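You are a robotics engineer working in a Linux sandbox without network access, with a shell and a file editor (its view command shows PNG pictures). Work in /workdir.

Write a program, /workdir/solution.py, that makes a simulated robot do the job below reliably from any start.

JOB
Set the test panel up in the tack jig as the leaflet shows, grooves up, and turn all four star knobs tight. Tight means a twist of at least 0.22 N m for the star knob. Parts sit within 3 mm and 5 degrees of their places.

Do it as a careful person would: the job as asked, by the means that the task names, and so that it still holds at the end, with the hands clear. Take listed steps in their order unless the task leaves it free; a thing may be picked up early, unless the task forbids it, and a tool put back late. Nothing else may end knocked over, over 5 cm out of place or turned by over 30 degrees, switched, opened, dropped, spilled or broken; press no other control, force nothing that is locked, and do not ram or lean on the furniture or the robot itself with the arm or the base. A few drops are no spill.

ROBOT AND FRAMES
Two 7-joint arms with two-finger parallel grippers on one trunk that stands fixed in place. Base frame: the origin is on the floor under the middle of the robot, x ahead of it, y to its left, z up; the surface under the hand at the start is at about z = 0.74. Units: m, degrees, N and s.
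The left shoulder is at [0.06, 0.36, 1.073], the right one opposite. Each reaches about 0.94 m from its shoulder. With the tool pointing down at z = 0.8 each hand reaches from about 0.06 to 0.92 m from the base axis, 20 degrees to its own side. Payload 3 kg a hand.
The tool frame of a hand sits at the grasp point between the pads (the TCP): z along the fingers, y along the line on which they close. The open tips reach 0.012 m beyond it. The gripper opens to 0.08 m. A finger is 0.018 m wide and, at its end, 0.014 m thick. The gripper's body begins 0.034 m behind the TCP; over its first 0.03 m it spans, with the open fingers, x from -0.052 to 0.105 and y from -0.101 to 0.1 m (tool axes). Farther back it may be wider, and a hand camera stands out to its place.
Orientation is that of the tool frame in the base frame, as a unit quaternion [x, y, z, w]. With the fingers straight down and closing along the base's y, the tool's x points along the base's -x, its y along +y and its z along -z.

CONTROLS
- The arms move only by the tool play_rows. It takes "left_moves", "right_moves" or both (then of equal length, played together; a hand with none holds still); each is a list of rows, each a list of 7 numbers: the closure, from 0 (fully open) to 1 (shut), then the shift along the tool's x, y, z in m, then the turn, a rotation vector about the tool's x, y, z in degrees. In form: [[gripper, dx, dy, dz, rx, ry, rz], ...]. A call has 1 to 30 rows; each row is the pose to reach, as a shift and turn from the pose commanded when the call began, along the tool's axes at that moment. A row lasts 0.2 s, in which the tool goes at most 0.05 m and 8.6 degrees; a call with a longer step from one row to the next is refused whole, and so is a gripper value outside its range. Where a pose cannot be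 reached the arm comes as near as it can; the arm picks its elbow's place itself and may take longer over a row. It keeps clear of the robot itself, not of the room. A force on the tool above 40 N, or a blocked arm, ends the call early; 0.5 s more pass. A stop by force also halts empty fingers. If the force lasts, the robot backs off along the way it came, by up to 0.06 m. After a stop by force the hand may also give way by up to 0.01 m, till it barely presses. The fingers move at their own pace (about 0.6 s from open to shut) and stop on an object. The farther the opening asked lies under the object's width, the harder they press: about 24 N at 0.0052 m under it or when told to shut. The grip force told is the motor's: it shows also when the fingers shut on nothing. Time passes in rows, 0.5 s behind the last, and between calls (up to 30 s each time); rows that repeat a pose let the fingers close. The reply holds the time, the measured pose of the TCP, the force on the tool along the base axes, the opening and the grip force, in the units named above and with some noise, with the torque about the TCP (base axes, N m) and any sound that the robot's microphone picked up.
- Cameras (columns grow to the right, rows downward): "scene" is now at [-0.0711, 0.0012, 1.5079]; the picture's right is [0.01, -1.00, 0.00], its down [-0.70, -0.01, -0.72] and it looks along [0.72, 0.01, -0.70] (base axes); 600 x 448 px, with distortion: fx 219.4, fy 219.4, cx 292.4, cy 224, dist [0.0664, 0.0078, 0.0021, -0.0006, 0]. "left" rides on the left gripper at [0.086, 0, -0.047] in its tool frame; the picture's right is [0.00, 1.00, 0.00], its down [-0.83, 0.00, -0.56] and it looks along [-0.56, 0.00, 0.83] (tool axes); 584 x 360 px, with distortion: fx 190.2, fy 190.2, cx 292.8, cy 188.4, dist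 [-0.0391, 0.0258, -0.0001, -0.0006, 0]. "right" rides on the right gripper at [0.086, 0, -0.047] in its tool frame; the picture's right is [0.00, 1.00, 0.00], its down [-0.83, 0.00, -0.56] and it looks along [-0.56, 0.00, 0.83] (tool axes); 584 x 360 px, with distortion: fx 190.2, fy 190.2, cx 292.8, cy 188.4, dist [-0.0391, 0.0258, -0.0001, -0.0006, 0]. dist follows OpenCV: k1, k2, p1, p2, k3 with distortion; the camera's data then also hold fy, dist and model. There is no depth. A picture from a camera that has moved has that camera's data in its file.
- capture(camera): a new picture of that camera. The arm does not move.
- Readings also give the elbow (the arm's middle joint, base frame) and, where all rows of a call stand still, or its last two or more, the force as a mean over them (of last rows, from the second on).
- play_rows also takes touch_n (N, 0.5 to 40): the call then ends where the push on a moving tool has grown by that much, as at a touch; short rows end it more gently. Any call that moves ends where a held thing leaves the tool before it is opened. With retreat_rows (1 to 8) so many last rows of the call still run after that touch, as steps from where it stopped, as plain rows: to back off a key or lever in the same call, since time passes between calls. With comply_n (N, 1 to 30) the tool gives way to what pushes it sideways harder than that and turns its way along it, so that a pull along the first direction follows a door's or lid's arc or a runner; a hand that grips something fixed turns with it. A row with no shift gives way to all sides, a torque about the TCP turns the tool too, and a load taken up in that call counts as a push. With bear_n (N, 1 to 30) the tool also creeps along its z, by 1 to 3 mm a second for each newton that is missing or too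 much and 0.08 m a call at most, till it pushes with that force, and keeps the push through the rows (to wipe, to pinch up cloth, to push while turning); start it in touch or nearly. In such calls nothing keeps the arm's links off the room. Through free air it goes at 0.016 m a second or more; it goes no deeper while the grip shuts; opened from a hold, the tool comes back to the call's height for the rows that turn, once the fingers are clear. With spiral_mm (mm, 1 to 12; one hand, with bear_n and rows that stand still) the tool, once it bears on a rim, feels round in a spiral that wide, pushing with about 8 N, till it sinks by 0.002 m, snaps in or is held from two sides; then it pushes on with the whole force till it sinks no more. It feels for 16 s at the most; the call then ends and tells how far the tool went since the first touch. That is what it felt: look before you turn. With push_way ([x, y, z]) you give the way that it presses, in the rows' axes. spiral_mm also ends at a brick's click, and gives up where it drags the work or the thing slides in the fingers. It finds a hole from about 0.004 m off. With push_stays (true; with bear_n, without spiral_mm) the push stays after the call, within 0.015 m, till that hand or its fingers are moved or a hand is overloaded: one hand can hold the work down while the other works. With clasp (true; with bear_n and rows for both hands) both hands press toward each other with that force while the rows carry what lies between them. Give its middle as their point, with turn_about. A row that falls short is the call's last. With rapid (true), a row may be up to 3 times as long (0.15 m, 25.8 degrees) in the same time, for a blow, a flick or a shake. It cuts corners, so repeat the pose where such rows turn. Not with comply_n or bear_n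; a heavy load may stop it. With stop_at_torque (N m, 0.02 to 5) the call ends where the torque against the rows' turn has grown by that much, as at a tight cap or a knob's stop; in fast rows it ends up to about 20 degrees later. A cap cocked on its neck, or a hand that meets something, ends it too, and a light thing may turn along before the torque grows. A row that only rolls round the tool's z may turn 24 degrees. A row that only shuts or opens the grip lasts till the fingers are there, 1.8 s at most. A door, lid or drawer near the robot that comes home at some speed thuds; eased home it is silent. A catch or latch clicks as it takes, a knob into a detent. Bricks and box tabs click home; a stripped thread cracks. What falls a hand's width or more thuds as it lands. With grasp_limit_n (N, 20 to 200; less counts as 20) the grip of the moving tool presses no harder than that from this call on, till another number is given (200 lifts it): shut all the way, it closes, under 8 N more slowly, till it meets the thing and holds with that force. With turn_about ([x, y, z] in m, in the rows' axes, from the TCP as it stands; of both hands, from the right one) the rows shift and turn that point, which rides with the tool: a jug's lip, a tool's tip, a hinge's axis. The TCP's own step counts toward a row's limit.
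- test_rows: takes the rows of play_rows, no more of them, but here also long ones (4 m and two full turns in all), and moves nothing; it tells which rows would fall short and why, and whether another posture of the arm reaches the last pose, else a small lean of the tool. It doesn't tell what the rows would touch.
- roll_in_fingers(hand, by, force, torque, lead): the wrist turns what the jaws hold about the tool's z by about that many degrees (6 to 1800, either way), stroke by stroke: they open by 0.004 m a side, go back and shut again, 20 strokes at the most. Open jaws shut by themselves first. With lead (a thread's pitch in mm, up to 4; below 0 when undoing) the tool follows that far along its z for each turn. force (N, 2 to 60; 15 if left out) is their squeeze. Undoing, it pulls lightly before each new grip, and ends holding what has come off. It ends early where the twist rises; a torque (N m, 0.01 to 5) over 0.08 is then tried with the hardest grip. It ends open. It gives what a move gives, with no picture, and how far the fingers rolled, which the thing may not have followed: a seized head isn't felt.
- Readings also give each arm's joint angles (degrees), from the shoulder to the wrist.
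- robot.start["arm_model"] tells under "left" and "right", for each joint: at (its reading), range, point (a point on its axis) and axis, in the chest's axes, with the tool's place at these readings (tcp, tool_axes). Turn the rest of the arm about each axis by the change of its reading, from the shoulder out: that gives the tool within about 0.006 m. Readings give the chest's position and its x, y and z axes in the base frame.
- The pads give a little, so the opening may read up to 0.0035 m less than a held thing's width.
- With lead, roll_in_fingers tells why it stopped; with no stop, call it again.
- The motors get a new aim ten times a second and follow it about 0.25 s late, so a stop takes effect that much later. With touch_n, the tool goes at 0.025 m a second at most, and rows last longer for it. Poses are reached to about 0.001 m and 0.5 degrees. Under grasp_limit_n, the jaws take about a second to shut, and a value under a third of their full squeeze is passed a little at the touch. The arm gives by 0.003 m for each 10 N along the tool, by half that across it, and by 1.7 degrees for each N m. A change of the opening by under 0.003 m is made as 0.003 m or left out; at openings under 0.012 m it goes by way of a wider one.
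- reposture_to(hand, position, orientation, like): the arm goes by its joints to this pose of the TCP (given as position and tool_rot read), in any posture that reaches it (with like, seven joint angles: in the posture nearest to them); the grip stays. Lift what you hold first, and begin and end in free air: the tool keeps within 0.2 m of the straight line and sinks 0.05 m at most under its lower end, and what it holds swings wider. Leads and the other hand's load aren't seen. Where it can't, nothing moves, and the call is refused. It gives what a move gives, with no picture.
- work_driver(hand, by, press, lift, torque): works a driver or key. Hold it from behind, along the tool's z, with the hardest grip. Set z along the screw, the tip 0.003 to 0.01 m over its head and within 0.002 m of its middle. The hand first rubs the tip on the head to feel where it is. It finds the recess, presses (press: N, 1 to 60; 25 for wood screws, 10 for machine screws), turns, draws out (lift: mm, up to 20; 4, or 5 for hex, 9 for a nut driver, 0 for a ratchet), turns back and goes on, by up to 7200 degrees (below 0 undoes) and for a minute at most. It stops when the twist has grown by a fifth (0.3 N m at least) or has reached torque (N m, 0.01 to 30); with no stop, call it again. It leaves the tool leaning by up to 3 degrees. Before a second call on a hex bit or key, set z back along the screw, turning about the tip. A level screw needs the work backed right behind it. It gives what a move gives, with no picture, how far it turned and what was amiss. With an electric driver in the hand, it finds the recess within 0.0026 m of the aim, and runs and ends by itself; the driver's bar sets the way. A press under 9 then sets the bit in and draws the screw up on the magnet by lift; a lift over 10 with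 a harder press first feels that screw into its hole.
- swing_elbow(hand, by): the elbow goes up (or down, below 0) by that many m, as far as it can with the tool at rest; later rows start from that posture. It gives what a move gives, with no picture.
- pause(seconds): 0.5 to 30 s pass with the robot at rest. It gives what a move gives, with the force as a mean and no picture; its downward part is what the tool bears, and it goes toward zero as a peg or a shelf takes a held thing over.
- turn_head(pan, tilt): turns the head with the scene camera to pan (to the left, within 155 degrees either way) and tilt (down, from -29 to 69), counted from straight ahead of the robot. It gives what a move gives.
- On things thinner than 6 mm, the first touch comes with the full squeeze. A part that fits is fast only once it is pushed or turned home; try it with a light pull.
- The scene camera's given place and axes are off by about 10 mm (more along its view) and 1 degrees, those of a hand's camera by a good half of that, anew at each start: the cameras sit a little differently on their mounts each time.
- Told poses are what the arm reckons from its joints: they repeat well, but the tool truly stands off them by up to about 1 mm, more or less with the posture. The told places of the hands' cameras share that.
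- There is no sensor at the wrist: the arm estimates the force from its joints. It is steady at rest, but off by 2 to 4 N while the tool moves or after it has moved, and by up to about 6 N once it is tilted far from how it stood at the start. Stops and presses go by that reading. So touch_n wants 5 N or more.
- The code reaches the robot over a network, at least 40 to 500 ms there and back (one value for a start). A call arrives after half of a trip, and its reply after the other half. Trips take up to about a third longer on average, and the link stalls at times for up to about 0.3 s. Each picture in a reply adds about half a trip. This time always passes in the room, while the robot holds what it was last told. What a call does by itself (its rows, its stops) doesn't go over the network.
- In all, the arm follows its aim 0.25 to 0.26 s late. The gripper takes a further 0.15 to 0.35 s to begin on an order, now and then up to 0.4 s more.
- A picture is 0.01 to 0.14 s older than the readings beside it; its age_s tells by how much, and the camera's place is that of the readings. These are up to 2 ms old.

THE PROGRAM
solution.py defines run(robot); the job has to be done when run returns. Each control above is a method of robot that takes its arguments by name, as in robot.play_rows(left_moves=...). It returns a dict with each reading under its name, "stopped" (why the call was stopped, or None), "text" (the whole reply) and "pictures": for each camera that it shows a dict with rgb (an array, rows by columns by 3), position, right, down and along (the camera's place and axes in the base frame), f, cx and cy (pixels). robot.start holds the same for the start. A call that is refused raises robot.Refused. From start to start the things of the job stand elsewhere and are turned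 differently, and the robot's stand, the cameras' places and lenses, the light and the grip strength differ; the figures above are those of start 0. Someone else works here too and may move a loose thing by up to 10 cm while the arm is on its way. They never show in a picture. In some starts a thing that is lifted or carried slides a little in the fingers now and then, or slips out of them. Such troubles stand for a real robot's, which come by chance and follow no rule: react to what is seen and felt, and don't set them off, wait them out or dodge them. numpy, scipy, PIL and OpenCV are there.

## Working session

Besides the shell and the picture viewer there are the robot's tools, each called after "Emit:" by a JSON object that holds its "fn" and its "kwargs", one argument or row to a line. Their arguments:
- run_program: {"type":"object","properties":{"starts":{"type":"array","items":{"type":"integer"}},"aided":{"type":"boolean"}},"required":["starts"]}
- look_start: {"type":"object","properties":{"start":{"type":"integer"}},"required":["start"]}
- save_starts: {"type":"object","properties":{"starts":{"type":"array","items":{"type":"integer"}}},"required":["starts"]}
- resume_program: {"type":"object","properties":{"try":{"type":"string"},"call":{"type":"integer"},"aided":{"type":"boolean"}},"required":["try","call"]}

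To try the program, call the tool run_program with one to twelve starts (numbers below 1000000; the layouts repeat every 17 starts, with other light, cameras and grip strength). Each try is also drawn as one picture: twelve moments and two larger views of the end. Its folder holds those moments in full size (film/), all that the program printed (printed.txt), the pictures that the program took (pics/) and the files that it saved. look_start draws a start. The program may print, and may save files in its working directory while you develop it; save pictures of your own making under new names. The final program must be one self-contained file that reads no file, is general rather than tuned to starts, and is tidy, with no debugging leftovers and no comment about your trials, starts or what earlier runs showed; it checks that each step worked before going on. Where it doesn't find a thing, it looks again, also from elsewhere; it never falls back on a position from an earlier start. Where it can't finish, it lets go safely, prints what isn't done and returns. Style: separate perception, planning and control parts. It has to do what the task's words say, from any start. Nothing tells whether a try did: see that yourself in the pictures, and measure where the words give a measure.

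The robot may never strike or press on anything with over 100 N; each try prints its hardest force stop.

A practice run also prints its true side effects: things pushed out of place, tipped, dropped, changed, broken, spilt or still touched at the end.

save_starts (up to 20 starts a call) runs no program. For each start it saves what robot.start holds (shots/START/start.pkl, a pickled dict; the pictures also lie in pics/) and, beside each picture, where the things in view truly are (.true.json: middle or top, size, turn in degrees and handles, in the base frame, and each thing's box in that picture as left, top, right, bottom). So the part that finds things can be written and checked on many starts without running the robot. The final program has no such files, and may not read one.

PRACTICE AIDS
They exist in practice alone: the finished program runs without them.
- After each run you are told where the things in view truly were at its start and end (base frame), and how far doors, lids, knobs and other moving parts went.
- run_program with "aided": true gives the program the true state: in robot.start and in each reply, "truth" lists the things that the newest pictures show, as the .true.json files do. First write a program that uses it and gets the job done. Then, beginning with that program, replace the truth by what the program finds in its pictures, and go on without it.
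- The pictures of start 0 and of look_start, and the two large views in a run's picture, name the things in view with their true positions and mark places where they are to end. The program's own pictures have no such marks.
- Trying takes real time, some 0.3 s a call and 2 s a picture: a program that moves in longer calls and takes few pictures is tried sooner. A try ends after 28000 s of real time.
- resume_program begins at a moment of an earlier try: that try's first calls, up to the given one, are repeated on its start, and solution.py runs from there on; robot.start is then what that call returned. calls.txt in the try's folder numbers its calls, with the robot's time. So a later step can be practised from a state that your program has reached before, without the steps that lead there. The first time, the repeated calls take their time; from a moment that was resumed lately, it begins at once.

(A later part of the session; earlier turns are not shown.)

```bash
cd /workdir/dev; cat src/54_bench.py
```

```text
# ======================================================================
# Planning: what is where, and what to do next
# ======================================================================

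HOVER = 0.085
THREAD_TRAVEL = 0.0075
TAKING_GAPS = (0.008, 0.005, 0.003)


@dataclass(eq=False)
class Transfer:
    """A part is taken up and left in a slot or, with no slot, on the table."""
    side: str
    thing: Thing
    grip: Grip
    take: Stand
    leave: Stand
    slot: Slot = None

    @property
    def cost(self):
        return self.grip.cost + self.take.cost + self.leave.cost


@dataclass(eq=False)
class Drag:
    """The finger tips bear on a long part and go by these shifts; it slides along or, if it isn't upright, rolls over."""
    side: str
    thing: Thing
    press: Grip
    shifts: list


def alike(kind, pose):
    """The (pose, cost) options that all look like the part at this pose."""
    return [(pose @ symmetry, 0.0) for symmetry in kind.symmetries]


@contextmanager
def supposing(thing, pose):
    """For planning ahead: the thing is at this pose for the time being."""
    before, thing.pose = thing.pose, pose
    try:
        yield
    finally:
        thing.pose = before


class Bench:
    """What is known of the table: the jig, the loose things, the parts in their slots and those that are missing."""

    def __init__(self, reaches, jig, outline):
        self.reaches, self.outline = reaches, outline
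        self.jig = Thing(JIG, jig)
        self.table_z = jig.p[2] - PLATE_THICKNESS
        self.slots = leaflet()
        self.loose, self.missing, self.fitted = [], [], {}
        self.detours = jig([(x, y, 0) for x, y in itertools.product((-0.15, -0.1, 0, 0.1), (-0.16, -0.05, 0, 0.05, 0.16))
                            if x == -0.15 or abs(y) > 0.1])

    def things(self, without=None):
        return [thing for thing in (self.jig, *self.loose, *self.fitted.values()) if thing is not without]

    def bodies(self, without=None):
        return [thing.body for thing in self.things(without)]

    def obstacles(self, without=None):
        return Obstacles(self.things(without), self.table_z)

    def open_slots(self):
        return [slot for slot in self.slots if slot not in self.fitted]

    def forget(self, thing):
        self.loose = [other for other in self.loose if other is not thing]
        self.missing = [other for other in self.missing if other is not thing]
        self.fitted = {slot: other for slot, other in self.fitted.items() if other is not thing}

    def doubt(self, thing):
        """Book a thing as missing; its pose then only tells where to look first."""
        self.forget(thing)
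        self.missing.append(thing)

    def enter(self, thing):
        """Book a thing that has been found: in an open slot if it sits there, else as loose."""
        for slot in self.open_slots():
            place = self.jig.pose @ slot.place
            rise = np.clip(thing.pose.p[2] - place.p[2], 0, THREAD_TRAVEL) * (slot.kind is KNOB)
            place = Pose(place.p + UP * rise, thing.pose.R if slot.kind is KNOB and thing.is_upright else place.R)
            if slot.kind is thing.kind and thing.distance_to(place) < 0.0035:
                self.fitted[slot] = Thing(slot.kind, place)
                return
        self.loose.append(thing)

    def is_astray(self, thing):
        """Whether a loose part has fallen over, or lies on the jig or on something else."""
        on_jig = (np.abs(self.jig.pose.inv()(thing.pose(thing.kind.model.cloud))[:, :2]) < JIG.half - 0.003).all(1).any()
        return thing.kind is not RACK and (on_jig or not thing.is_upright or thing.pose.p[2] > self.table_z + 0.007)

    def inset(self, point):
        """How far inside the table's edge a point lies."""
        return cv2.pointPolygonTest(self.outline, (float(point[0]), float(point[1])), True)

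    def nearest_side(self, point):
        return min(self.reaches, key=lambda side: np.linalg.norm(self.reaches[side].shoulder - point))

    def area(self, centre, radius):
        """Spots round the centre, 4 mm apart, that are on the table and not far beyond the arms' reach."""
        spots = centre[:2] + np.stack(np.meshgrid(*[np.arange(-radius, radius, 0.004)] * 2), -1).reshape(-1, 2)
        distances = np.min([np.linalg.norm(spots - reach.shoulder[:2], axis=1) for reach in self.reaches.values()], axis=0)
        spots = spots[(np.linalg.norm(spots - centre[:2], axis=1) < radius) & (distances < 0.92)]
        return spots[np.array([self.inset(spot) > 0 for spot in spots], bool)]

    def search_places(self):
        """Places from which, taken together, all of the table within reach can be seen closely."""
        return [self.jig.pose((x, y, 0)) for x in (-0.13, 0.07) for y in (-0.48, -0.25, 0, 0.23, 0.44)]

    def viewpoints(self, side, point):
        """Tool poses from which the hand's camera sees a place from several sides, clear of the leaflet behind the jig."""
        reach, obstacles = self.reaches[side], self.obstacles()
        point = point - self.jig.pose.R[:, 0] * max(self.jig.pose.inv()(point)[0] - 0.085, 0)
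        height = max(self.table_z + 0.135, obstacles.near(point, 0.06)[:, 2].max(initial=0) + 0.06)
        poses = [reach.drawn_in(hand_pose((*point[:2], height), reach.bearing(point) + reach.sign * yaw, lean), 0.02)
                 for yaw, lean in ((70, 0), (0, 10), (-90, 0), (-180, -20))]
        return [pose for pose in poses if reach.allows(pose)]

    def slot_options(self, slot):
        """The (pose, cost) at which a part may be let go in its slot; a pin may slide the last of the way alone."""
        place = self.jig.pose @ slot.place
        if slot.kind is PIN:
            return [((place @ Pose.flat(0, 0, 0, half + extra)).raised(up), 300 * up + abs(extra) / 20)
                    for half in (0, 180) for extra in (0, -4, 4) for up in (0, 0.004, 0.008, 0.011)]
        return alike(slot.kind, place.raised(THREAD_TRAVEL) if slot.kind is KNOB else place)

    def knob_stand(self, slot):
        """The arm and its stand for turning a knob that is on its stud, as upright as its reach allows."""
        obstacles, options = self.obstacles(self.fitted[slot]), alike(KNOB, self.jig.pose @ slot.place)
        stands = [(grip, side, best_stand(reach, grip, options, obstacles, (0.009,), 0.05))
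                  for grip in grips(KNOB) for side, reach in self.reaches.items()]
        return min((row for row in stands if row[2]), key=lambda row: 3 * row[0].cost + row[2].cost, default=(None,) * 3)[1:]

    def has_room(self, kind, pose, obstacles, gap, border=0.012):
        """Whether a part could stand at this pose, with this gap to everything else and this border to the table's edge."""
        if min(self.inset(pose((a * kind.half[0], b * kind.half[1], 0))) for a in SIGNS for b in SIGNS) < border:
            return False
        local = pose.inv()(obstacles.near(pose.p, 0.2))[:, :2]
        return not (np.abs(local) < kind.half + gap).all(1).any()

    def free_spots(self, thing, sides, count):
        """Free poses on the table that these arms reach well: before the jig for both arms, beside it for one."""
        obstacles, spots = self.obstacles(thing), []
        wanted = (-0.17, 0) if len(sides) == 2 else (-0.06, self.reaches[sides[0]].sign * 0.27)
        offsets = sorted(itertools.product(np.arange(-0.2, 0.08, 0.015), np.arange(-0.51, 0.52, 0.03)),
                         key=lambda offset: np.linalg.norm(np.subtract(offset, wanted)))
        for gap, offset in itertools.product((0.035, 0.02) if len(sides) == 2 else (0.06, 0.035, 0.02), offsets):
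            pose = self.jig.pose @ Pose((*offset, -PLATE_THICKNESS))
            if (all(self.reaches[side].spare(hand_pose(pose.p + UP * 0.02)) > 0.03 for side in sides)
                    and all(np.linalg.norm(pose.p - spot.p) > 0.028 for spot in spots)
                    and self.has_room(thing.kind, pose, obstacles, gap, 0.012 if len(sides) == 2 else gap)):
                spots.append(pose)
                if len(spots) == count:
                    break
        return spots

    def next_move(self, slot):
        """The next move toward filling this slot, or None. Parts that are astray are seen to first."""
        for thing in sorted(filter(self.is_astray, self.loose), key=lambda thing: -thing.centre[2]):
            move = (thing.kind is slot.kind and thing.is_upright and self.fit([thing], slot)) or self.topple(thing) or self.tidy(thing)
            if move:
                return move
        things = [thing for thing in self.loose if thing.kind is slot.kind and thing.is_upright]
        return (self.fit(things, slot) or self.relay(things, slot) or self.drag(things) or self.fit(things, slot, np.inf)
                or self.relay(things, slot, np.inf) or next(filter(None, map(self.tidy, things)), None))

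    def fit(self, things, slot, limit=AWKWARD):
        move = self.transfer(things, self.slot_options(slot), slot)
        return move if move and move.cost < limit else None

    def transfer(self, things, options, slot=None):
        """The cheapest way to move one of these upright things to one of the (pose, cost) options, or None."""
        best = None
        for thing in things:
            obstacles = self.obstacles(thing)
            for grip, (side, reach) in itertools.product(sorted(grips(thing.kind), key=lambda grip: grip.cost), self.reaches.items()):
                if best and grip.cost >= best.cost:
                    break
                take = best_stand(reach, grip, alike(thing.kind, thing.pose), obstacles, TAKING_GAPS, HOVER)
                leave = take and best_stand(reach, grip, options, obstacles, (0.0025,) if slot else (0.005, 0.0025), 0.06)
                if leave and (best is None or grip.cost + take.cost + leave.cost < best.cost):
                    best = Transfer(side, thing, grip, take, leave, slot)
        return best

    def relay(self, things, slot, limit=AWKWARD):
        """A move to a place from which either arm can take the part on to its slot."""
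        for thing in sorted(things, key=lambda thing: np.linalg.norm(thing.pose.p - self.jig.pose.p)):
            for spot in self.free_spots(thing, tuple(self.reaches), 14):
                first = self.transfer([thing], alike(thing.kind, spot))
                with supposing(thing, first.leave.part if first else spot):
                    if first and self.fit([thing], slot, limit):
                        return first
        return None

    def lay_by(self, plan):
        """Stands at which the part of a transfer that has failed can be put down again."""
        options = [option for spot in self.free_spots(plan.thing, (plan.side,), 4) for option in alike(plan.thing.kind, spot)]
        aside = plan.slot and best_stand(self.reaches[plan.side], plan.grip, options, self.obstacles(plan.thing), (0.005,), 0.06)
        return [aside, plan.take] if aside else [plan.take]

    def tidy(self, thing, tilt_below=181):
        """A move that sets a part down on a free spot: upright, or else in a way that lets the next move right it further."""
        poses = [thing.pose @ symmetry for symmetry in thing.kind.symmetries]
        takes = {grip: options for grip in pinches(thing.kind) if (options := slants(grip, poses, self.table_z))}
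        for rest in sorted((rest for rest in thing.kind.rests if rest.tilt < tilt_below), key=lambda rest: rest.tilt):
            for move in itertools.islice(self.turnings(thing, takes, rest), 8):
                up = move.leave.part.R @ max((rest.R[2] @ s.R for s in thing.kind.symmetries), key=lambda v: v @ move.leave.part.R[2])
                with supposing(thing, move.leave.part.turned(np.cross(up, UP), np.degrees(np.arccos(min(up[2], 1))))):
                    thing.pose = thing.pose.raised(self.table_z - thing.pose(thing.kind.model.corners)[:, 2].min())
                    if rest.tilt < 3 or self.topple(thing) or self.tidy(thing, rest.tilt - 5):
                        return move
        return None

    def turnings(self, thing, takes, rest):
        """Moves, the best first, that leave a part in this rest at one free spot and yaw after another."""
        kind, obstacles, given = thing.kind, self.obstacles(thing), []
        spots = {side: self.free_spots(thing, (side,), 6) for side in self.reaches}
        ways = [(grip.cost + options[0][1] + leaves[0][1] + extra, grip, leaves[0][0], leaves[0][1] + extra)
                for poses, extra in releases(kind, rest) for grip, options in takes.items() if (leaves := slants(grip, poses, 0))]
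        ways.sort(key=lambda way: way[0])

        @lru_cache(maxsize=None)
        def take_with(grip, side):
            stand = best_stand(self.reaches[side], grip, takes[grip], obstacles, TAKING_GAPS, HOVER)
            return stand if stand and self.comes_down_clear(thing, grip, stand) else None

        while True:
            best = None
            for (least, grip, lying, cost), side in itertools.product(ways[:400], self.reaches):
                if best and least + 0.5 >= best.cost:
                    break
                if take_with(grip, side):
                    options = [(spot @ Pose.flat(0, 0, 0, yaw) @ lying, cost + 0.1 * rank)
                               for rank, spot in enumerate(spots[side]) for yaw in resting_yaws(kind, lying)]
                    options = [(pose, cost) for pose, cost in options if not any(
                        np.linalg.norm(pose.p - other.p) < 0.04 and pose.R[:, 2] @ other.R[:, 2] > 0.7 for other in given)]
                    leave = best_stand(self.reaches[side], grip, options, obstacles, (0.006,), 0.06)
                    if leave and (best is None or grip.cost + take_with(grip, side).cost + leave.cost < best.cost):
                        best = Transfer(side, thing, grip, take_with(grip, side), leave)
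            if best is None:
                return
            given.append(best.leave.part)
            yield best

    def comes_down_clear(self, thing, grip, stand):
        """Whether the open hand can sink to this stand past all overhangs, and shut with only its pads on the part."""
        if Obstacles([thing], self.table_z).clearance(stand.tool, grip.width + 0.005) < 0.0005:
            return False
        everything = self.obstacles()
        return all(everything.clearance(stand.tool.raised(rise), stand.opening) > 0.001 for rise in (0, 0.006, 0.012, 0.02, 0.03))

    def topple(self, thing):
        """A pull at the upper edge of a long part on its side or back, which rolls it a quarter turn toward upright."""
        kind, pose, corners = thing.kind, thing.pose, thing.pose(thing.kind.model.corners)
        if not kind.is_long or pose.tilt < 45 or abs(pose.R[2, 1]) > 0.03 or corners[:, 2].min() > self.table_z + 0.003:
            return None
        obstacles = self.obstacles(thing)
        for ahead in np.outer(SIGNS, unit(np.cross(pose.R[:, 1], UP))):
            rolled, shift = pose.turned(np.cross(UP, ahead), 90), ahead * 0.024
            footprint = Pose(thing.centre + shift, np.column_stack([ahead, np.cross(UP, ahead), UP]))
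            if (rolled.tilt < pose.tilt or kind is CLAMP) and self.has_room(kind, footprint, obstacles, 0.006):
                for press, side in itertools.product(toppling_presses(kind, pose, ahead), self.reaches):
                    if all(self.bears(side, press, pose.shifted(v), obstacles) for v in (0, shift, shift - UP * 0.008)):
                        return Drag(side, thing, press, [shift])
        return None

    def bears(self, side, press, pose, obstacles):
        """Whether this arm can well bear on a part at this pose."""
        stand = best_stand(self.reaches[side], press, [(pose, 0.0)], obstacles, (0.0,), 0.05)
        return stand is not None and stand.cost < 2.5

    def drag(self, things):
        """A short slide over the table, lengthwise and then across, toward where a long part is easy to grip."""
        slides = sorted(itertools.product(np.arange(-0.18, 0.181, 0.012), np.arange(-0.12, 0.121, 0.03)),
                        key=lambda v: abs(v[0]) + 1.5 * abs(v[1]))
        for limit, thing in itertools.product((0.3, 1.0, 2.5), [t for t in things if t.kind.is_long and not self.is_astray(t)]):
            obstacles, side = self.obstacles(thing), self.nearest_side(thing.pose.p)
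            reach, grip = self.reaches[side], min(grips(thing.kind), key=lambda grip: grip.cost)

            def is_easy(shift):
                stand = best_stand(reach, grip, alike(thing.kind, thing.pose.shifted(shift)), obstacles, TAKING_GAPS[:1], HOVER)
                return stand and stand.cost < limit

            def bears(press, shift):
                return self.bears(side, press, thing.pose.shifted(shift), obstacles)

            usable = [press for press in presses(thing.kind) if bears(press, np.zeros(3))]
            for across, along in slides if usable and not is_easy(np.zeros(3)) else ():
                corner, end = thing.pose.R @ (0, along, 0), thing.pose.R @ (across, along, 0)
                way = [*np.linspace(np.zeros(3), corner, 5), *np.linspace(corner, end, 12)]
                if is_easy(end) and all(self.has_room(thing.kind, thing.pose.shifted(v), obstacles,
                                                      min(0.006, np.linalg.norm(v) / 3 - 0.002)) for v in way[::-1]):
                    borne = {press: list(itertools.takewhile(lambda v: bears(press, v), way)) for press in usable}
                    press = max(usable, key=lambda press: len(borne[press]))
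                    if len(borne[press]) == len(way) or len(borne[press]) > 5 and np.linalg.norm(borne[press][-1] - corner) > 0.025:
                        return Drag(side, thing, press, [corner, borne[press][-1]])
        return None
```

```bash
cd /workdir/dev; cat src/60_arm.py src/65_scout.py
```

```text
# ======================================================================
# Control: the arms
# ======================================================================

NOMINAL_TABLE_Z = 0.74


class Setback(Exception):
    """A step didn't work out and has to be planned anew."""


class Arm:
    """Plays tool paths, given as poses in the base frame, and keeps the latest readings."""

    def __init__(self, robot, side):
        self.robot, self.side, self.reach = robot, side, Reach(robot.start, side)
        self.camera = None
        self.load, self.held = None, None
        self.read(robot.start)
        self.aim = self.pose
        self.closure = 1 - min(self.opening / MAX_OPENING, 1.0)
        self.easy_posture = robot.start[side + "_joint angles"]

    def read(self, reply):
        """Take in a reply. `load` is the part in the hand, and `held` is its pose in the tool's frame."""
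        self.pose = reading_pose(reply, self.side)
        self.force = np.array(reply[self.side + "_force"], float)
        self.torque = np.array(reply[self.side + "_torque"], float)
        self.opening = float(reply[self.side + "_opening"])
        self.stopped = reply.get("stopped") or ""
        if self.load:
            self.load.pose = self.pose @ self.held
            if self.opening < 0.006 or "left the tool" in self.stopped:
                name, self.load, self.aim = self.load.kind.name, None, self.pose
                raise Setback(f"the {name} slipped out of the fingers")

    def call(self, control, **arguments):
        try:
            reply = getattr(self.robot, control)(**arguments)
        except self.robot.Refused as refusal:
            raise Setback(f"the {self.side} arm refused a move: {refusal}") from None
        self.read(reply)
        return reply

    def first_look(self, table_z):
        """A picture at rest, which also tells where the camera is said to sit and what the table top looks like."""
        picture = self.robot.capture(camera=self.side)["pictures"][self.side]
        self.camera = HandCamera(self.pose.inv() @ camera_pose(picture))
        view = View(picture, self.camera, self.opening)
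        spots = np.stack(np.meshgrid(np.arange(0.58, 0.92, 0.01), np.arange(-0.5, 0.5, 0.01), [table_z]), -1).reshape(-1, 3)
        self.camera.table_tone = np.median(view.sample(view.project(spots[view.shows(spots)]), view.tone), axis=0)
        return view

    def look(self):
        picture = self.robot.capture(camera=self.side)["pictures"][self.side]
        return View(picture, self.camera, self.opening)

    def play(self, poses, free=True, **options):
        """Go through the poses, one to a row; tells whether all rows ran. Not free, the tool may be touching something."""
        poses = list(poses)
        while poses:
            count = 1
            while count < min(len(poses), 30) and self.aim.angle_to(poses[count]) < 150:
                count += 1
            steps = [self.aim.inv() @ pose for pose in poses[:count]]
            rows = [[self.closure, *step.p.tolist(), *Rotation.from_matrix(step.R).as_rotvec(degrees=True).tolist()]
                    for step in steps]
            self.call("play_rows", **{self.side + "_moves": rows}, **options)
            self.aim, poses = poses[count - 1], poses[count:]
            astray = np.linalg.norm(self.aim.p - self.pose.p) > (0.005 if free and not poses else 0.012)
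            if self.stopped or astray or self.aim.angle_to(self.pose) > 4:
                self.aim = self.pose
                return False
            if free:
                self.aim = self.aim.toward(self.pose, 0.3)
        return True

    def move(self, *goals, step=0.04, rest=1, **options):
        """Go to each goal in turn along straight lines, and rest at the last."""
        poses, start = [], self.aim
        for goal in goals:
            poses += self.reach.between(start, goal, step)
            start = goal
        return self.play(poses + [start] * rest, **options)

    def rise(self, by, rest=0):
        self.move(self.reach.drawn_in(self.aim.raised(by), self.reach.LEAST_SPARE - 0.002), step=0.02, rest=rest)

    def lower(self, tool, force=7, beyond=0.004):
        """Go down to the tool pose, or a little beyond, till something is touched; gives how far above it that was."""
        self.move(tool.raised(-beyond), step=0.003, rest=0, touch_n=force, free=False)
        return self.pose.p[2] - tool.p[2]

    def press(self, poses, force, **options):
        """Go through the poses while bearing down with this force."""
        self.play(poses, free=False, bear_n=force, push_way=(-UP @ self.aim.R).tolist(), **options)
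        self.aim = self.pose

    def intend_opening(self, opening):
        """Have the fingers go to this opening during the next move."""
        self.closure = float(np.clip(1 - opening / MAX_OPENING, 0, 1))

    def set_opening(self, opening):
        self.intend_opening(opening)
        self.play([self.aim] * 2)

    def let_go(self, opening):
        self.load, self.aim = None, self.pose
        self.set_opening(opening)
        self.rise(0.06, rest=2)

    def roll(self, degrees, **options):
        """Turn what is between the fingers stroke by stroke; gives the degrees rolled, and ends with the fingers open."""
        reply = self.call("roll_in_fingers", hand=self.side, by=min(degrees, 1800), force=15, **options)
        self.aim = self.pose
        self.intend_opening(self.opening)
        return abs(reply.get("fingers rolled") or 0.0)

    def unwind(self, pose):
        """Go to a pose in free air by the joints, into a posture like the one at the start."""
        self.call("reposture_to", hand=self.side, position=pose.p.tolist(),
                  orientation=Rotation.from_matrix(pose.R).as_quat().tolist(), like=list(self.easy_posture))
        self.aim = self.pose


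class Crew:
    """The two arms over the bench: one works while the other waits aside."""

    def __init__(self, robot):
        self.arms = {side: Arm(robot, side) for side in ("left", "right")}
        self.busy = set(self.arms)
        self.bench = None

    def use(self, side):
        """The arm on this side, with the other one out of its way."""
        for other in self.busy - {side}:
            self.park(self.arms[other])
        self.busy.add(side)
        return self.arms[side]

    @staticmethod
    def waiting_pose(arm):
        return hand_pose((0.42, arm.reach.sign * 0.56, NOMINAL_TABLE_Z + 0.24))

    def park(self, arm):
        arm.intend_opening(MAX_OPENING)
        self.travel(arm, self.waiting_pose(arm))
        self.busy.discard(arm.side)

    def travel(self, arm, goal):
        """Up, over whatever lies in the way, and down to the goal. A load is carried low and gently."""
        for attempt in range(2 if arm.load else 3):
            if attempt == 2:
                arm.rise(max(NOMINAL_TABLE_Z + 0.27 - arm.pose.p[2], 0.01), rest=2)
                arm.unwind(self.waiting_pose(arm).raised(0.04))
            if arm.move(*self.way(arm, goal, 0.02 * (attempt > 0)), goal, step=0.025 if arm.load else 0.04, rest=2):
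                return
            note('  SHORT', arm.stopped, M(goal.p - arm.pose.p), round(goal.angle_to(arm.pose)))
        arm.reach.failed.append(goal)
        raise Setback(f"the {arm.side} arm didn't get where it was to go")

    def way(self, arm, goal, extra):
        """Waypoints that keep the hand and its load clear of all that is known, and well clear while something is missing."""
        if not self.bench:
            return []
        body = gripper_model(round(arm.opening, 2)).cloud[::3]
        if arm.load:
            body = np.vstack([body, arm.held(arm.load.kind.model.cloud[::2])])
        margin = extra + (0.012 if arm.load else 0.055 if self.bench.missing else 0.02)
        return self.bench.obstacles(arm.load).route(arm.reach, arm.aim, goal, body, margin, self.bench.detours if arm.load else ())

    def picture_from(self, arm, pose):
        self.travel(arm, pose)
        return arm.look()

    def pictures_from(self, arm, poses):
        """Pictures from those of the poses that the arm gets to."""
        views = []
        for pose in poses:
            with suppress(Setback):
                views.append(self.picture_from(arm, pose))
        return views
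# ======================================================================
# Control: looking for things
# ======================================================================

PARTS = {BACKING: 2, TAB: 4, MIDDLE: 1, SILL: 2, PIN: 4, CLAMP: 2, KNOB: 4, RACK: 1}


class Scout:
    """Moves the hands' cameras about and keeps the bench up to date with what they show."""

    def __init__(self, crew):
        self.crew = crew
        self.bench = None
        self.jig_for = {}

    def get_bearings(self):
        """Find the jig, fit each hand's camera to it, and find the parts. `jig_for` is the jig as each arm reckons it."""
        views, rough = [], None
        for x, y, height, lean in ((0.62, 0.27, 0.28, -15), (0.70, 0.20, 0.24, -5), (0.60, 0.36, 0.32, -20)):
            for arm in self.crew.arms.values():
                arm.move(hand_pose((x, arm.reach.sign * y, NOMINAL_TABLE_Z + height), 0, lean), rest=2)
                views.append(arm.look() if arm.camera else arm.first_look(NOMINAL_TABLE_Z))
            rough = find_jig(views, NOMINAL_TABLE_Z)
            if rough:
                break
        else:
            raise Setback("the jig wasn't found")
        for side in self.crew.arms:
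            arm = self.crew.use(side)
            self.jig_for[side] = self.measure_jig(arm, rough)
            stands = ((0.78, 0.36, -90, -5), (0.80, 0.30, 0, 0), (0.64, 0.30, 0, -15))
            views += self.crew.pictures_from(arm, [hand_pose((x, arm.reach.sign * y, rough.p[2] + 0.17), arm.reach.sign * yaw, lean)
                                                   for x, y, yaw, lean in stands])
        jig = self.jig_for["left"].toward(self.jig_for["right"], 0.5)
        top = TopView(views, (0.45, -0.62), (1.05, 0.62))
        reaches = {side: arm.reach for side, arm in self.crew.arms.items()}
        bench = self.bench = self.crew.bench = Bench(reaches, jig, top.table_outline(jig.p[2] - PLATE_THICKNESS))
        bench.loose = find_parts(top, bench.table_z, PARTS, [bench.jig])
        for kind, count in PARTS.items():
            found = [thing for thing in bench.loose if thing.kind is kind]
            bench.missing += [Thing(kind, found[0].pose if found else jig) for _ in range(count - len(found))]

    def measure_jig(self, arm, rough):
        """Pictures of the jig from several sides, and from more if those don't agree."""
        s, views = arm.reach.sign, []
        for stands in ((((-0.03, 0, 0.13), 0, 0), ((-0.07, 0, 0.125), 0, 20), ((-0.02, s * 0.03, 0.135), -90, 0), ((-0.04, s * 0.05, 0.14), -180, 0)),
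                       (((-0.04, 0, 0.16), -135, 0), ((-0.04, s * 0.02, 0.16), -45, 5), ((-0.03, s * 0.03, 0.15), 45, 0))):
            views += self.crew.pictures_from(arm, [hand_pose(rough.p + offset, s * yaw, lean) for offset, yaw, lean in stands])
            arm.camera.error = np.zeros(6)
            jig = calibrate(views, rough) if len(views) > 2 else None
            if jig:
                return jig
        raise Setback(f"the {arm.side} camera's pictures of the jig don't agree")

    def look_round(self, point, side=None):
        """Pictures of a place from several sides, beginning at the side that the hand is nearest to."""
        arm = self.crew.use(side or self.bench.nearest_side(point))
        arm.intend_opening(MAX_OPENING)
        poses = self.bench.viewpoints(arm.side, point)
        if poses and arm.reach.turning(arm.aim, poses[0]) > arm.reach.turning(arm.aim, poses[-1]):
            poses.reverse()
        return self.crew.pictures_from(arm, poses)

    def sight(self, arm, thing, tool):
        """Look at a loose part from just above before it is touched; it is a setback if it or a neighbour has moved."""
        bench, view = self.bench, self.crew.picture_from(arm, tool)
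        gone = [other for other in bench.loose if not other.sure and is_gone(other, view, bench.bodies(other))]
        if thing.is_upright:
            seen = refit(thing.kind, thing.pose, [view], bench.bodies(thing))
            note(' sight', round(seen.score, 2), D(thing.pose.inv() @ seen.pose), truth_near(thing.kind, seen.pose))
            pose = Pose(seen.pose.p, thing.pose.R) if thing.kind is PIN else seen.pose
            if seen.score > 0.3 and thing.distance_to(pose) < 0.005:
                thing.pose, gone = pose, [other for other in gone if other is not thing]
            elif not thing.sure:
                gone.append(thing)
        for other in gone:
            bench.doubt(other)
        if gone:
            raise Setback(f"the {gone[-1].kind.name} isn't where it was")

    def sits_right(self, slot, views):
        """Whether these pictures, all from one hand, show the slot's part in its place."""
        thing = self.bench.fitted[slot]
        side = next(side for side, arm in self.crew.arms.items() if arm.camera is views[0].camera)
        expected = self.jig_for[side] @ self.bench.jig.pose.inv() @ thing.pose
        others = self.bench.bodies(thing)
        seen = best_fit((KNOB,), expected, views, others) if slot.kind is KNOB else fit_upright(slot.kind, expected, views, others, False)
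        off = expected.inv() @ seen.pose
        note(' sits', slot, len(views), round(seen.score, 2), D(off), truth_near(slot.kind, Pose.flat(.755, .05, .76) @ slot.place))
        return seen.score > 0.4 and np.linalg.norm(off.p) < 0.0027 and (slot.kind in (PIN, KNOB) or abs(off.yaw) < 5)

    def confirm(self, arm, slot):
        """See that a part that has just been let go sits in its slot."""
        if not self.sits_right(slot, [arm.look()]):
            views = self.look_round(self.bench.jig.pose(slot.place.p), arm.side)
            if not (views and self.sits_right(slot, views)):
                raise Setback(f"{slot} doesn't sit right")

    def review(self, views):
        """Bring all that these pictures show well up to date; what isn't where it was is booked as missing."""
        bench = self.bench
        for slot, thing in list(bench.fitted.items()):
            if not thing.sure and is_in_sight(thing, views, bench.bodies(thing)) and not self.sits_right(slot, views):
                bench.doubt(thing)
        for thing in list(bench.loose):
            others = bench.bodies(thing)
            if sum(is_gone(thing, view, others) for view in views) >= 2:
                bench.doubt(thing)
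            elif thing.is_upright and not thing.sure and is_in_sight(thing, views, others):
                seen = refit(thing.kind, thing.pose, views, others)
                note('  review', thing.kind.name, round(seen.score, 2), D(thing.pose.inv() @ seen.pose))
                if seen.score > 0.3:
                    thing.pose = seen.pose
                else:
                    bench.doubt(thing)

    def search(self):
        """Look for the missing things where they last were, then all over the table; those not found are given up."""
        bench, visited = self.bench, []
        while bench.missing:
            places = [thing.centre for thing in bench.missing]
            places += sorted(bench.search_places(), key=lambda place: np.linalg.norm(place - places[0]))
            place = next((place for place in places if all(np.linalg.norm((place - other)[:2]) > 0.05 for other in visited)), None)
            if place is None:
                print("Not found:", ", ".join(thing.kind.name for thing in bench.missing))
                bench.missing = []
                return
            visited.append(place)
            views = self.look_round(place)
            self.review(views) if views else None
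            for lost in sorted(bench.missing, key=lambda thing: -thing.kind.model.radius) if views else ():
                found = self.pick_out(lost, views, place)
                if found:
                    bench.forget(lost)
                    bench.enter(found)

    def pick_out(self, lost, views, place):
        """The missing thing if it lies about this place, checked from close by; else None."""
        bench = self.bench
        hints = [bench.jig.pose @ slot.place for slot in bench.open_slots() if slot.kind is lost.kind]
        hints = [pose for pose in (lost.pose, *hints) if np.linalg.norm(pose.p - place) < 0.2]
        area = bench.area(place, 0.2)
        if not len(area):
            return None
        found = identify(lost.kind, views, bench.things(), bench.table_z, area, hints)
        note(' search', lost.kind.name, M(place), 'at', M(found.centre), round(found.pose.tilt), round(found.score, 2), truth_near(found.kind, found.pose))
        if found.score > 0.05 and (found.score < 0.2 or np.linalg.norm((found.centre - place)[:2]) > 0.05):
            views, area, first = self.look_round(found.centre), bench.area(found.centre, 0.04), found
            if not (views and len(area)):
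                return None
            self.review(views)
            found = identify(lost.kind, views, bench.things(), bench.table_z, area, [first.pose, *hints])
            found.score += 0.04 * (found.distance_to(first.pose) < 0.004)
            note('  closer', M(found.centre), round(found.pose.tilt), round(found.score, 2), truth_near(found.kind, found.pose))
        found.sure = True
        return found if found.score > 0.14 else None
```

```bash
cd /workdir/dev; cat src/70_work.py
```

```text
# ======================================================================
# Control: handling the parts
# ======================================================================

PITCH = 0.00125
PROOF_TWIST = 0.5
LEEWAY = {TAB: 0.0025, BACKING: 0.0025, PIN: 0.005, KNOB: 0.0015}
NUDGES = mm((0, 0, 0), (0, 1.3, 0), (0, -1.3, 0), (1.3, 0, 0), (-1.3, 0, 0), (0, 2.6, 0), (0, -2.6, 0))


class Handler:
    """Carries out planned moves. Each raises a Setback where a check fails, with the hand empty and clear."""

    def __init__(self, crew, scout):
        self.crew, self.scout, self.bench = crew, scout, scout.bench

    def carry_out(self, move):
        arm = self.crew.use(move.side)
        try:
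            if isinstance(move, Drag):
                self.drag(arm, move)
            elif move.slot:
                self.fit(arm, move)
            else:
                self.take(arm, move)
                self.set_down(arm, move.leave)
        except Setback:
            self.bench.doubt(move.thing)
            if arm.load:
                self.put_aside(arm, move)
            else:
                arm.rise(0.04)
            raise

    def put_aside(self, arm, move):
        """Get rid of the load safely: on a free spot, else where it was taken, else on what lies under it."""
        thing = arm.load
        for stand in self.bench.lay_by(move):
            with suppress(Setback):
                self.set_down(arm, stand) if arm.load else None
        with suppress(Setback):
            if arm.load:
                arm.lower(arm.aim.raised(self.bench.table_z - thing.pose(thing.kind.model.corners)[:, 2].min()))
                arm.let_go(move.take.opening)
        arm.rise(0.02)

    def take(self, arm, move):
        """Grip the part, see that it is between the pads as planned, and lift it."""
        thing, bench = move.thing, self.bench
        thing.pose = move.take.part
        arm.intend_opening(move.take.opening)
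        self.scout.sight(arm, thing, move.take.tool.raised(HOVER))
        tool = thing.pose @ move.grip.tool
        try:
            arm.move(tool.raised(0.04), rest=0)
            if not arm.move(tool, step=0.01, touch_n=12) and not arm.move(tool, step=0.003, touch_n=12):
                raise Setback(f"the fingers didn't get down beside the {thing.kind.name}")
            arm.set_opening(0.0)
            if not -0.005 < arm.opening - move.grip.width < 0.003:
                raise Setback(f"the grip missed the {thing.kind.name}")
            held, planned = arm.pose.inv() @ thing.pose, move.grip.tool.inv()
            held = Pose((held.p[0], planned.p[1], held.p[2]), planned.R)
            thing.pose = arm.pose @ held
            if thing.kind.is_long and not thing.sure and not end_shows(thing, arm.look(), bench.bodies(thing)):
                raise Setback(f"the {thing.kind.name} isn't between the pads as it should be")
        except Setback:
            arm.reach.failed.append(tool)
            arm.let_go(move.take.opening)
            raise
        arm.load, arm.held, thing.sure = thing, held, False
        arm.move(arm.aim.raised(0.02), step=0.01, rest=0)

    def look_at_load(self, arm):
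        """Take a picture and correct the load's pose in the hand by it."""
        view, before = arm.look(), arm.held
        arm.held = find_held(arm.load.kind, arm.held, view, self.bench.things(arm.load), self.bench.table_z)
        note(' held', D(arm.held @ before.inv()), truth_near(arm.load.kind, view.tool @ arm.held), 'open', arm.opening)
        return view

    def set_down(self, arm, stand):
        """Put the load on the table. Unless it is left upright, it has to be looked for again."""
        thing = arm.load
        self.crew.travel(arm, (stand.part @ arm.held.inv()).raised(0.022 if stand.part.p[2] > self.bench.table_z + 0.001 else 0.012))
        self.look_at_load(arm)
        tool = stand.part @ arm.held.inv()
        short = arm.lower(tool, beyond=0.016)
        if short > 0.002:
            short = arm.lower(tool, 12)
        if short > 0.005 and thing.kind is PIN:
            arm.press([arm.aim] * 3, 8, spiral_mm=3)
        note('  set down', M(short))
        pose = Pose((*thing.pose.p[:2], stand.part.p[2]), stand.part.R)
        arm.let_go(stand.opening)
        thing.pose = pose
        if short > 0.003 or not thing.is_upright:
            self.bench.doubt(thing)

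    def drag(self, arm, move):
        """Slide a long part over the table under the finger tips, or roll it over; then it has to be looked for again."""
        thing = move.thing
        arm.intend_opening(move.press.width)
        self.scout.sight(arm, thing, (thing.pose @ move.press.tool).raised(0.05))
        tool = thing.pose @ move.press.tool
        arm.move(tool.raised(0.008), rest=0)
        short = arm.lower(tool, beyond=0.006)
        if short > 0.002:
            short = arm.lower(tool, 12, beyond=0.006)
        if abs(short) > 0.004:
            raise Setback(f"the finger tips didn't meet the top of the {thing.kind.name}")
        way = [arm.aim] * 3
        for shift in move.shifts:
            way += arm.reach.between(way[-1], way[0].shifted(shift), 0.01)
        arm.press(way + way[-1:], 18)
        thing.pose, thing.sure = thing.pose.shifted((arm.pose.p - tool.p) * (1, 1, 0)), False
        arm.rise(0.05, rest=2)
        if not thing.is_upright:
            self.bench.doubt(thing)
            return
        seen = refit(thing.kind, thing.pose, [arm.look()], self.bench.bodies(thing))
        note(' dragged', round(seen.score, 2), D(thing.pose.inv() @ seen.pose))
        if seen.score < 0.3:
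            raise Setback(f"the {thing.kind.name} didn't come along")
        thing.pose = seen.pose

    def fit(self, arm, move):
        """Take a part, bring it into its slot, let go and see that it sits there."""
        slot, bench = move.slot, self.bench
        self.take(arm, move)
        self.insert(arm, move)
        if slot.kind is KNOB:
            self.start_thread(arm)
        arm.let_go(move.leave.opening)
        bench.forget(move.thing)
        move.thing.pose = (bench.jig.pose @ slot.place).raised(0.001 * (slot.kind is KNOB))
        bench.fitted[slot] = move.thing
        self.scout.confirm(arm, slot)

    def insert(self, arm, move):
        """Bring the load over its slot and let it down, a little to one side or another if it doesn't go in."""
        slot, jig = move.slot, self.scout.jig_for[arm.side]
        place = self.bench.jig.pose.inv() @ move.leave.part
        early = place.p[2] - slot.place.p[2]
        depth, aside = slot.entry - early, slot.place.R @ mm(1.5, 0, 0) * (slot.kind is SILL)
        over = (jig @ place.shifted(aside) @ arm.held.inv()).raised(depth + 0.008)
        if slot.kind is PIN:
            over = over.shifted(jig.R @ (np.sign(place.p[0]) * 0.004, 0, 0))
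            self.crew.travel(arm, over.raised(0.04))
            arm.move(over, step=0.01, rest=2, touch_n=15)
        else:
            self.crew.travel(arm, over)
        nudge = np.zeros(3)
        for attempt, usual_nudge in enumerate(NUDGES):
            tool, high_end = self.line_up(arm, move, place)
            nudge = nudge - mm(0, high_end, 0) if attempt and high_end else usual_nudge
            spot = tool.shifted(jig.R @ (aside + nudge))
            arm.move(spot.raised(depth + 0.003), step=0.005)
            short = self.seat(arm, spot, slot.kind, early)
            if short < LEEWAY.get(slot.kind, 0.003):
                break
            clear = max(depth + 0.004 - short * (not slot.kind.is_long), 0.003)
            arm.move(arm.pose.raised(clear), step=0.005, rest=2, free=False)
            if slot.kind is KNOB and attempt % 3 == 0:
                self.feel_slide(arm, spot.raised(depth))
        else:
            arm.reach.failed.append(tool)
            raise Setback(f"{slot} doesn't go in")
        if slot.kind is SILL:
            spot = spot.shifted(-jig.R @ aside)
            arm.move(arm.aim.raised(0.0015), Pose((*spot.p[:2], arm.aim.p[2] + 0.001), spot.R), step=0.001, free=False)
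            arm.lower(spot)
            note('  slide', M(arm.pose.p - tool.p), arm.force)

    def line_up(self, arm, move, place):
        """From a picture over the slot: the tool's pose that brings the load to its place, and which end has swung up (0 for none)."""
        bench, kind, jig = self.bench, move.slot.kind, self.scout.jig_for[arm.side]
        view = self.look_at_load(arm)
        load = view.tool @ arm.held
        jig = fit_jig(jig, view, bench.bodies(move.thing)[1:] + [(kind.model, load)])
        tool, swing = jig @ place @ arm.held.inv(), arm.held.angle_to(move.grip.tool.inv())
        if abs(arm.opening - move.grip.width + 0.001) > 0.0045 or swing > 12 or swing > 2.5 and not (
                arm.reach.allows(tool) and bench.obstacles(move.thing).clearance(tool, move.leave.opening) > 0):
            raise Setback(f"the {kind.name} has shifted in the fingers")
        lengthwise = jig.R.T @ load.R[:, 1]
        return tool, np.sign(lengthwise[1] * lengthwise[2]) * (abs(lengthwise[2]) > 0.04)

    def feel_slide(self, arm, on_tip):
        """Find how far the knob has slid down in the fingers, by setting the rim of its hub on the stud's tip."""
        height, on_tip = arm.aim.p[2] - on_tip.p[2], on_tip.shifted(on_tip.R[:, 1] * 0.005)
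        arm.move(on_tip.raised(height + 0.002), step=0.005)
        slide = arm.lower(on_tip, beyond=0.007)
        note('  felt', M(slide))
        arm.held = arm.held.shifted(-UP @ on_tip.R * slide)
        arm.move(arm.pose.raised(0.005), step=0.005, rest=2, free=False)

    def seat(self, arm, tool, kind, early):
        """Let the load down, push if it stops short, and then feel round for the way in; gives how far short it ends."""
        beyond = 0.002 if kind is PIN and early > 0.001 else 0.004
        short = arm.lower(tool, 7, beyond)
        note('  lower', M(arm.pose.p - tool.p), arm.force)
        if short > 0.002 and kind is not KNOB:
            short = arm.lower(tool, 14, beyond)
            note('  firm', M(arm.pose.p - tool.p), arm.force)
        if short > 0.0025 and kind in (BACKING, TAB, PIN, CLAMP) and early < 0.001:
            arm.press([arm.aim] * 3, 8, spiral_mm=3)
            short = arm.pose.p[2] - tool.p[2]
            note('  spiral', M(arm.pose.p - tool.p), arm.force, arm.stopped[28:60])
        return short

    def start_thread(self, arm):
        """Screw the knob that is held on its stud's tip most of the way down, and try it with a light pull."""
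        start, arm.load = arm.pose, None
        for _ in range(3):
            self.spin(arm, 1800)
            arm.set_opening(0.0)
            if arm.opening < 0.025:
                arm.let_go(0.05)
                raise Setback("the star knob came off its stud")
            low = arm.aim
            arm.move(low.raised(0.006), step=0.002, touch_n=10, free=False)
            rise = arm.pose.p[2] - low.p[2]
            note('  pull', M(rise), arm.force, arm.opening)
            arm.lower(low, 10, 0.0) if rise > 0.004 else arm.move(low, step=0.002, free=False)
            if rise < 0.004:
                return
            arm.set_opening(0.046)
            arm.move(Pose(start.p, arm.aim.R))

    def spin(self, arm, degrees):
        """Screw the knob between the fingers down by so many degrees, or till it comes up tight."""
        start, rolled = arm.pose, 0.0
        for _ in range(6):
            rolled += arm.roll(degrees - rolled, torque=0.35, lead=PITCH / MM)
            note('  roll', round(rolled), arm.stopped[:40], M(arm.pose.p - start.p))
            if "nothing" in arm.stopped:
                return
            tight = "torque asked" in arm.stopped
            arm.move(Pose(start.p - UP * PITCH * rolled / 360, arm.aim.R))
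            if tight or degrees - rolled < 20:
                return

    def twist(self, arm, axis):
        """Shut the fingers on the knob, turn it a little further about its stud and give the twist that it bears."""
        idle = arm.torque[2]
        arm.set_opening(0.0)
        for _ in range(16):
            arm.play([arm.aim.turned(UP, -0.8, axis)] * 2, free=False)
            if arm.torque[2] - idle > PROOF_TWIST:
                break
        note('   twist', round(arm.torque[2] - idle, 2), arm.opening)
        return arm.torque[2] - idle

    def tighten(self, slot):
        """Turn a knob that is on its stud till it bears the proof twist; tells whether it did so from the first."""
        bench, knob = self.bench, self.bench.fitted[slot]
        side, stand = bench.knob_stand(slot)
        if stand is None:
            raise Setback(f"no hand gets at {slot}")
        arm, jig = self.crew.use(side), self.scout.jig_for[side]
        tool, axis = jig @ bench.jig.pose.inv() @ stand.tool, jig(slot.place.p)
        for attempt in range(5):
            arm.intend_opening(stand.opening)
            seen = best_fit((KNOB,), jig @ slot.place, [self.crew.picture_from(arm, tool.raised(0.04))], bench.bodies(knob))
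            note('tighten', slot, side, round(seen.score, 2), truth_near(KNOB, seen.pose))
            reached = arm.move(tool.turned(UP, wrap(seen.pose.yaw - stand.part.yaw, 60), axis), step=0.01, rest=2, touch_n=15)
            twist = self.twist(arm, axis) if reached else 0.0
            there, arm.aim = arm.opening > 0.025, arm.pose
            arm.set_opening(stand.opening)
            if reached and there and twist < PROOF_TWIST:
                self.spin(arm, 1080)
            arm.let_go(stand.opening)
            if not there:
                bench.doubt(knob)
                raise Setback(f"{slot} isn't on its stud")
            if twist >= PROOF_TWIST:
                knob.pose = bench.jig.pose @ slot.place
                return attempt == 0
        raise Setback(f"{slot} doesn't come up tight")


# ======================================================================
# Control: the job
# ======================================================================

MOVES_PER_SLOT = 16


class Job:
    """Works through the leaflet, planning each move from what the bench holds at that moment."""

    def __init__(self, robot):
        self.crew = Crew(robot)
        self.scout = Scout(self.crew)
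        self.tight = set()

    def do(self):
        self.scout.get_bearings()
        self.finish()

    def finish(self):
        bench, handler = self.scout.bench, Handler(self.crew, self.scout)
        for _ in range(4):
            self.fill_slots(bench, handler)
            try:
                self.tighten_knobs(bench, handler)
            except Setback as setback:
                print(f"Setback: {setback}")
                note('SETBACK', setback)
                continue
            for end in SIGNS:
                self.scout.review(self.scout.look_round(bench.jig.pose((0, end * 0.07, 0))))
            if not bench.open_slots():
                return

    def fill_slots(self, bench, handler):
        tries = Counter()
        self.scout.search()
        while bench.open_slots():
            slot = bench.open_slots()[0]
            tries[slot] += 1
            if tries[slot] > MOVES_PER_SLOT:
                raise Setback(f"{slot} couldn't be fitted")
            move = bench.next_move(slot)
            note(describe(self, slot, move))
            try:
                handler.carry_out(move) if move else self.look_again(bench, slot, tries)
            except Setback as setback:
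                print(f"Setback: {setback}")
                note('SETBACK', setback)
            self.scout.search()
            self.tight.clear()

    def look_again(self, bench, slot, tries):
        """With no move in sight for a slot, have the parts for it looked for afresh."""
        tries[slot] += MOVES_PER_SLOT // 3
        things = [thing for thing in bench.loose if thing.kind is slot.kind or bench.is_astray(thing)]
        for thing in things:
            bench.doubt(thing)
        if not any(thing.kind is slot.kind for thing in things):
            bench.missing.append(Thing(slot.kind, bench.jig.pose))

    def tighten_knobs(self, bench, handler):
        """Go round the knobs till all are found tight, as turning one may ease its fellow."""
        slots = [slot for slot in bench.slots if slot.kind is KNOB]
        for _ in range(4):
            for slot in slots:
                if slot not in self.tight:
                    if not handler.tighten(slot):
                        self.tight -= {other for other in slots if other.place.p[0] == slot.place.p[0]}
                    self.tight.add(slot)
            slots.reverse()

    def left_undone(self):
        bench = self.scout.bench
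        slots = bench.slots if bench else leaflet()
        return ([f"{slot} isn't fitted" for slot in slots if not bench or slot not in bench.fitted]
                + [f"{slot} isn't tight" for slot in slots if slot.kind is KNOB and slot not in self.tight])


def run(robot):
    job = Job(robot)
    try:
        job.do()
    except Setback as setback:
        print(f"Giving up: {setback}")
    for side in sorted(job.crew.busy):
        with suppress(Setback):
            job.crew.park(job.crew.arms[side])
    undone = job.left_undone()
    print("Not done: " + "; ".join(undone) if undone else "The panel is set up and all four knobs are tight.")
```

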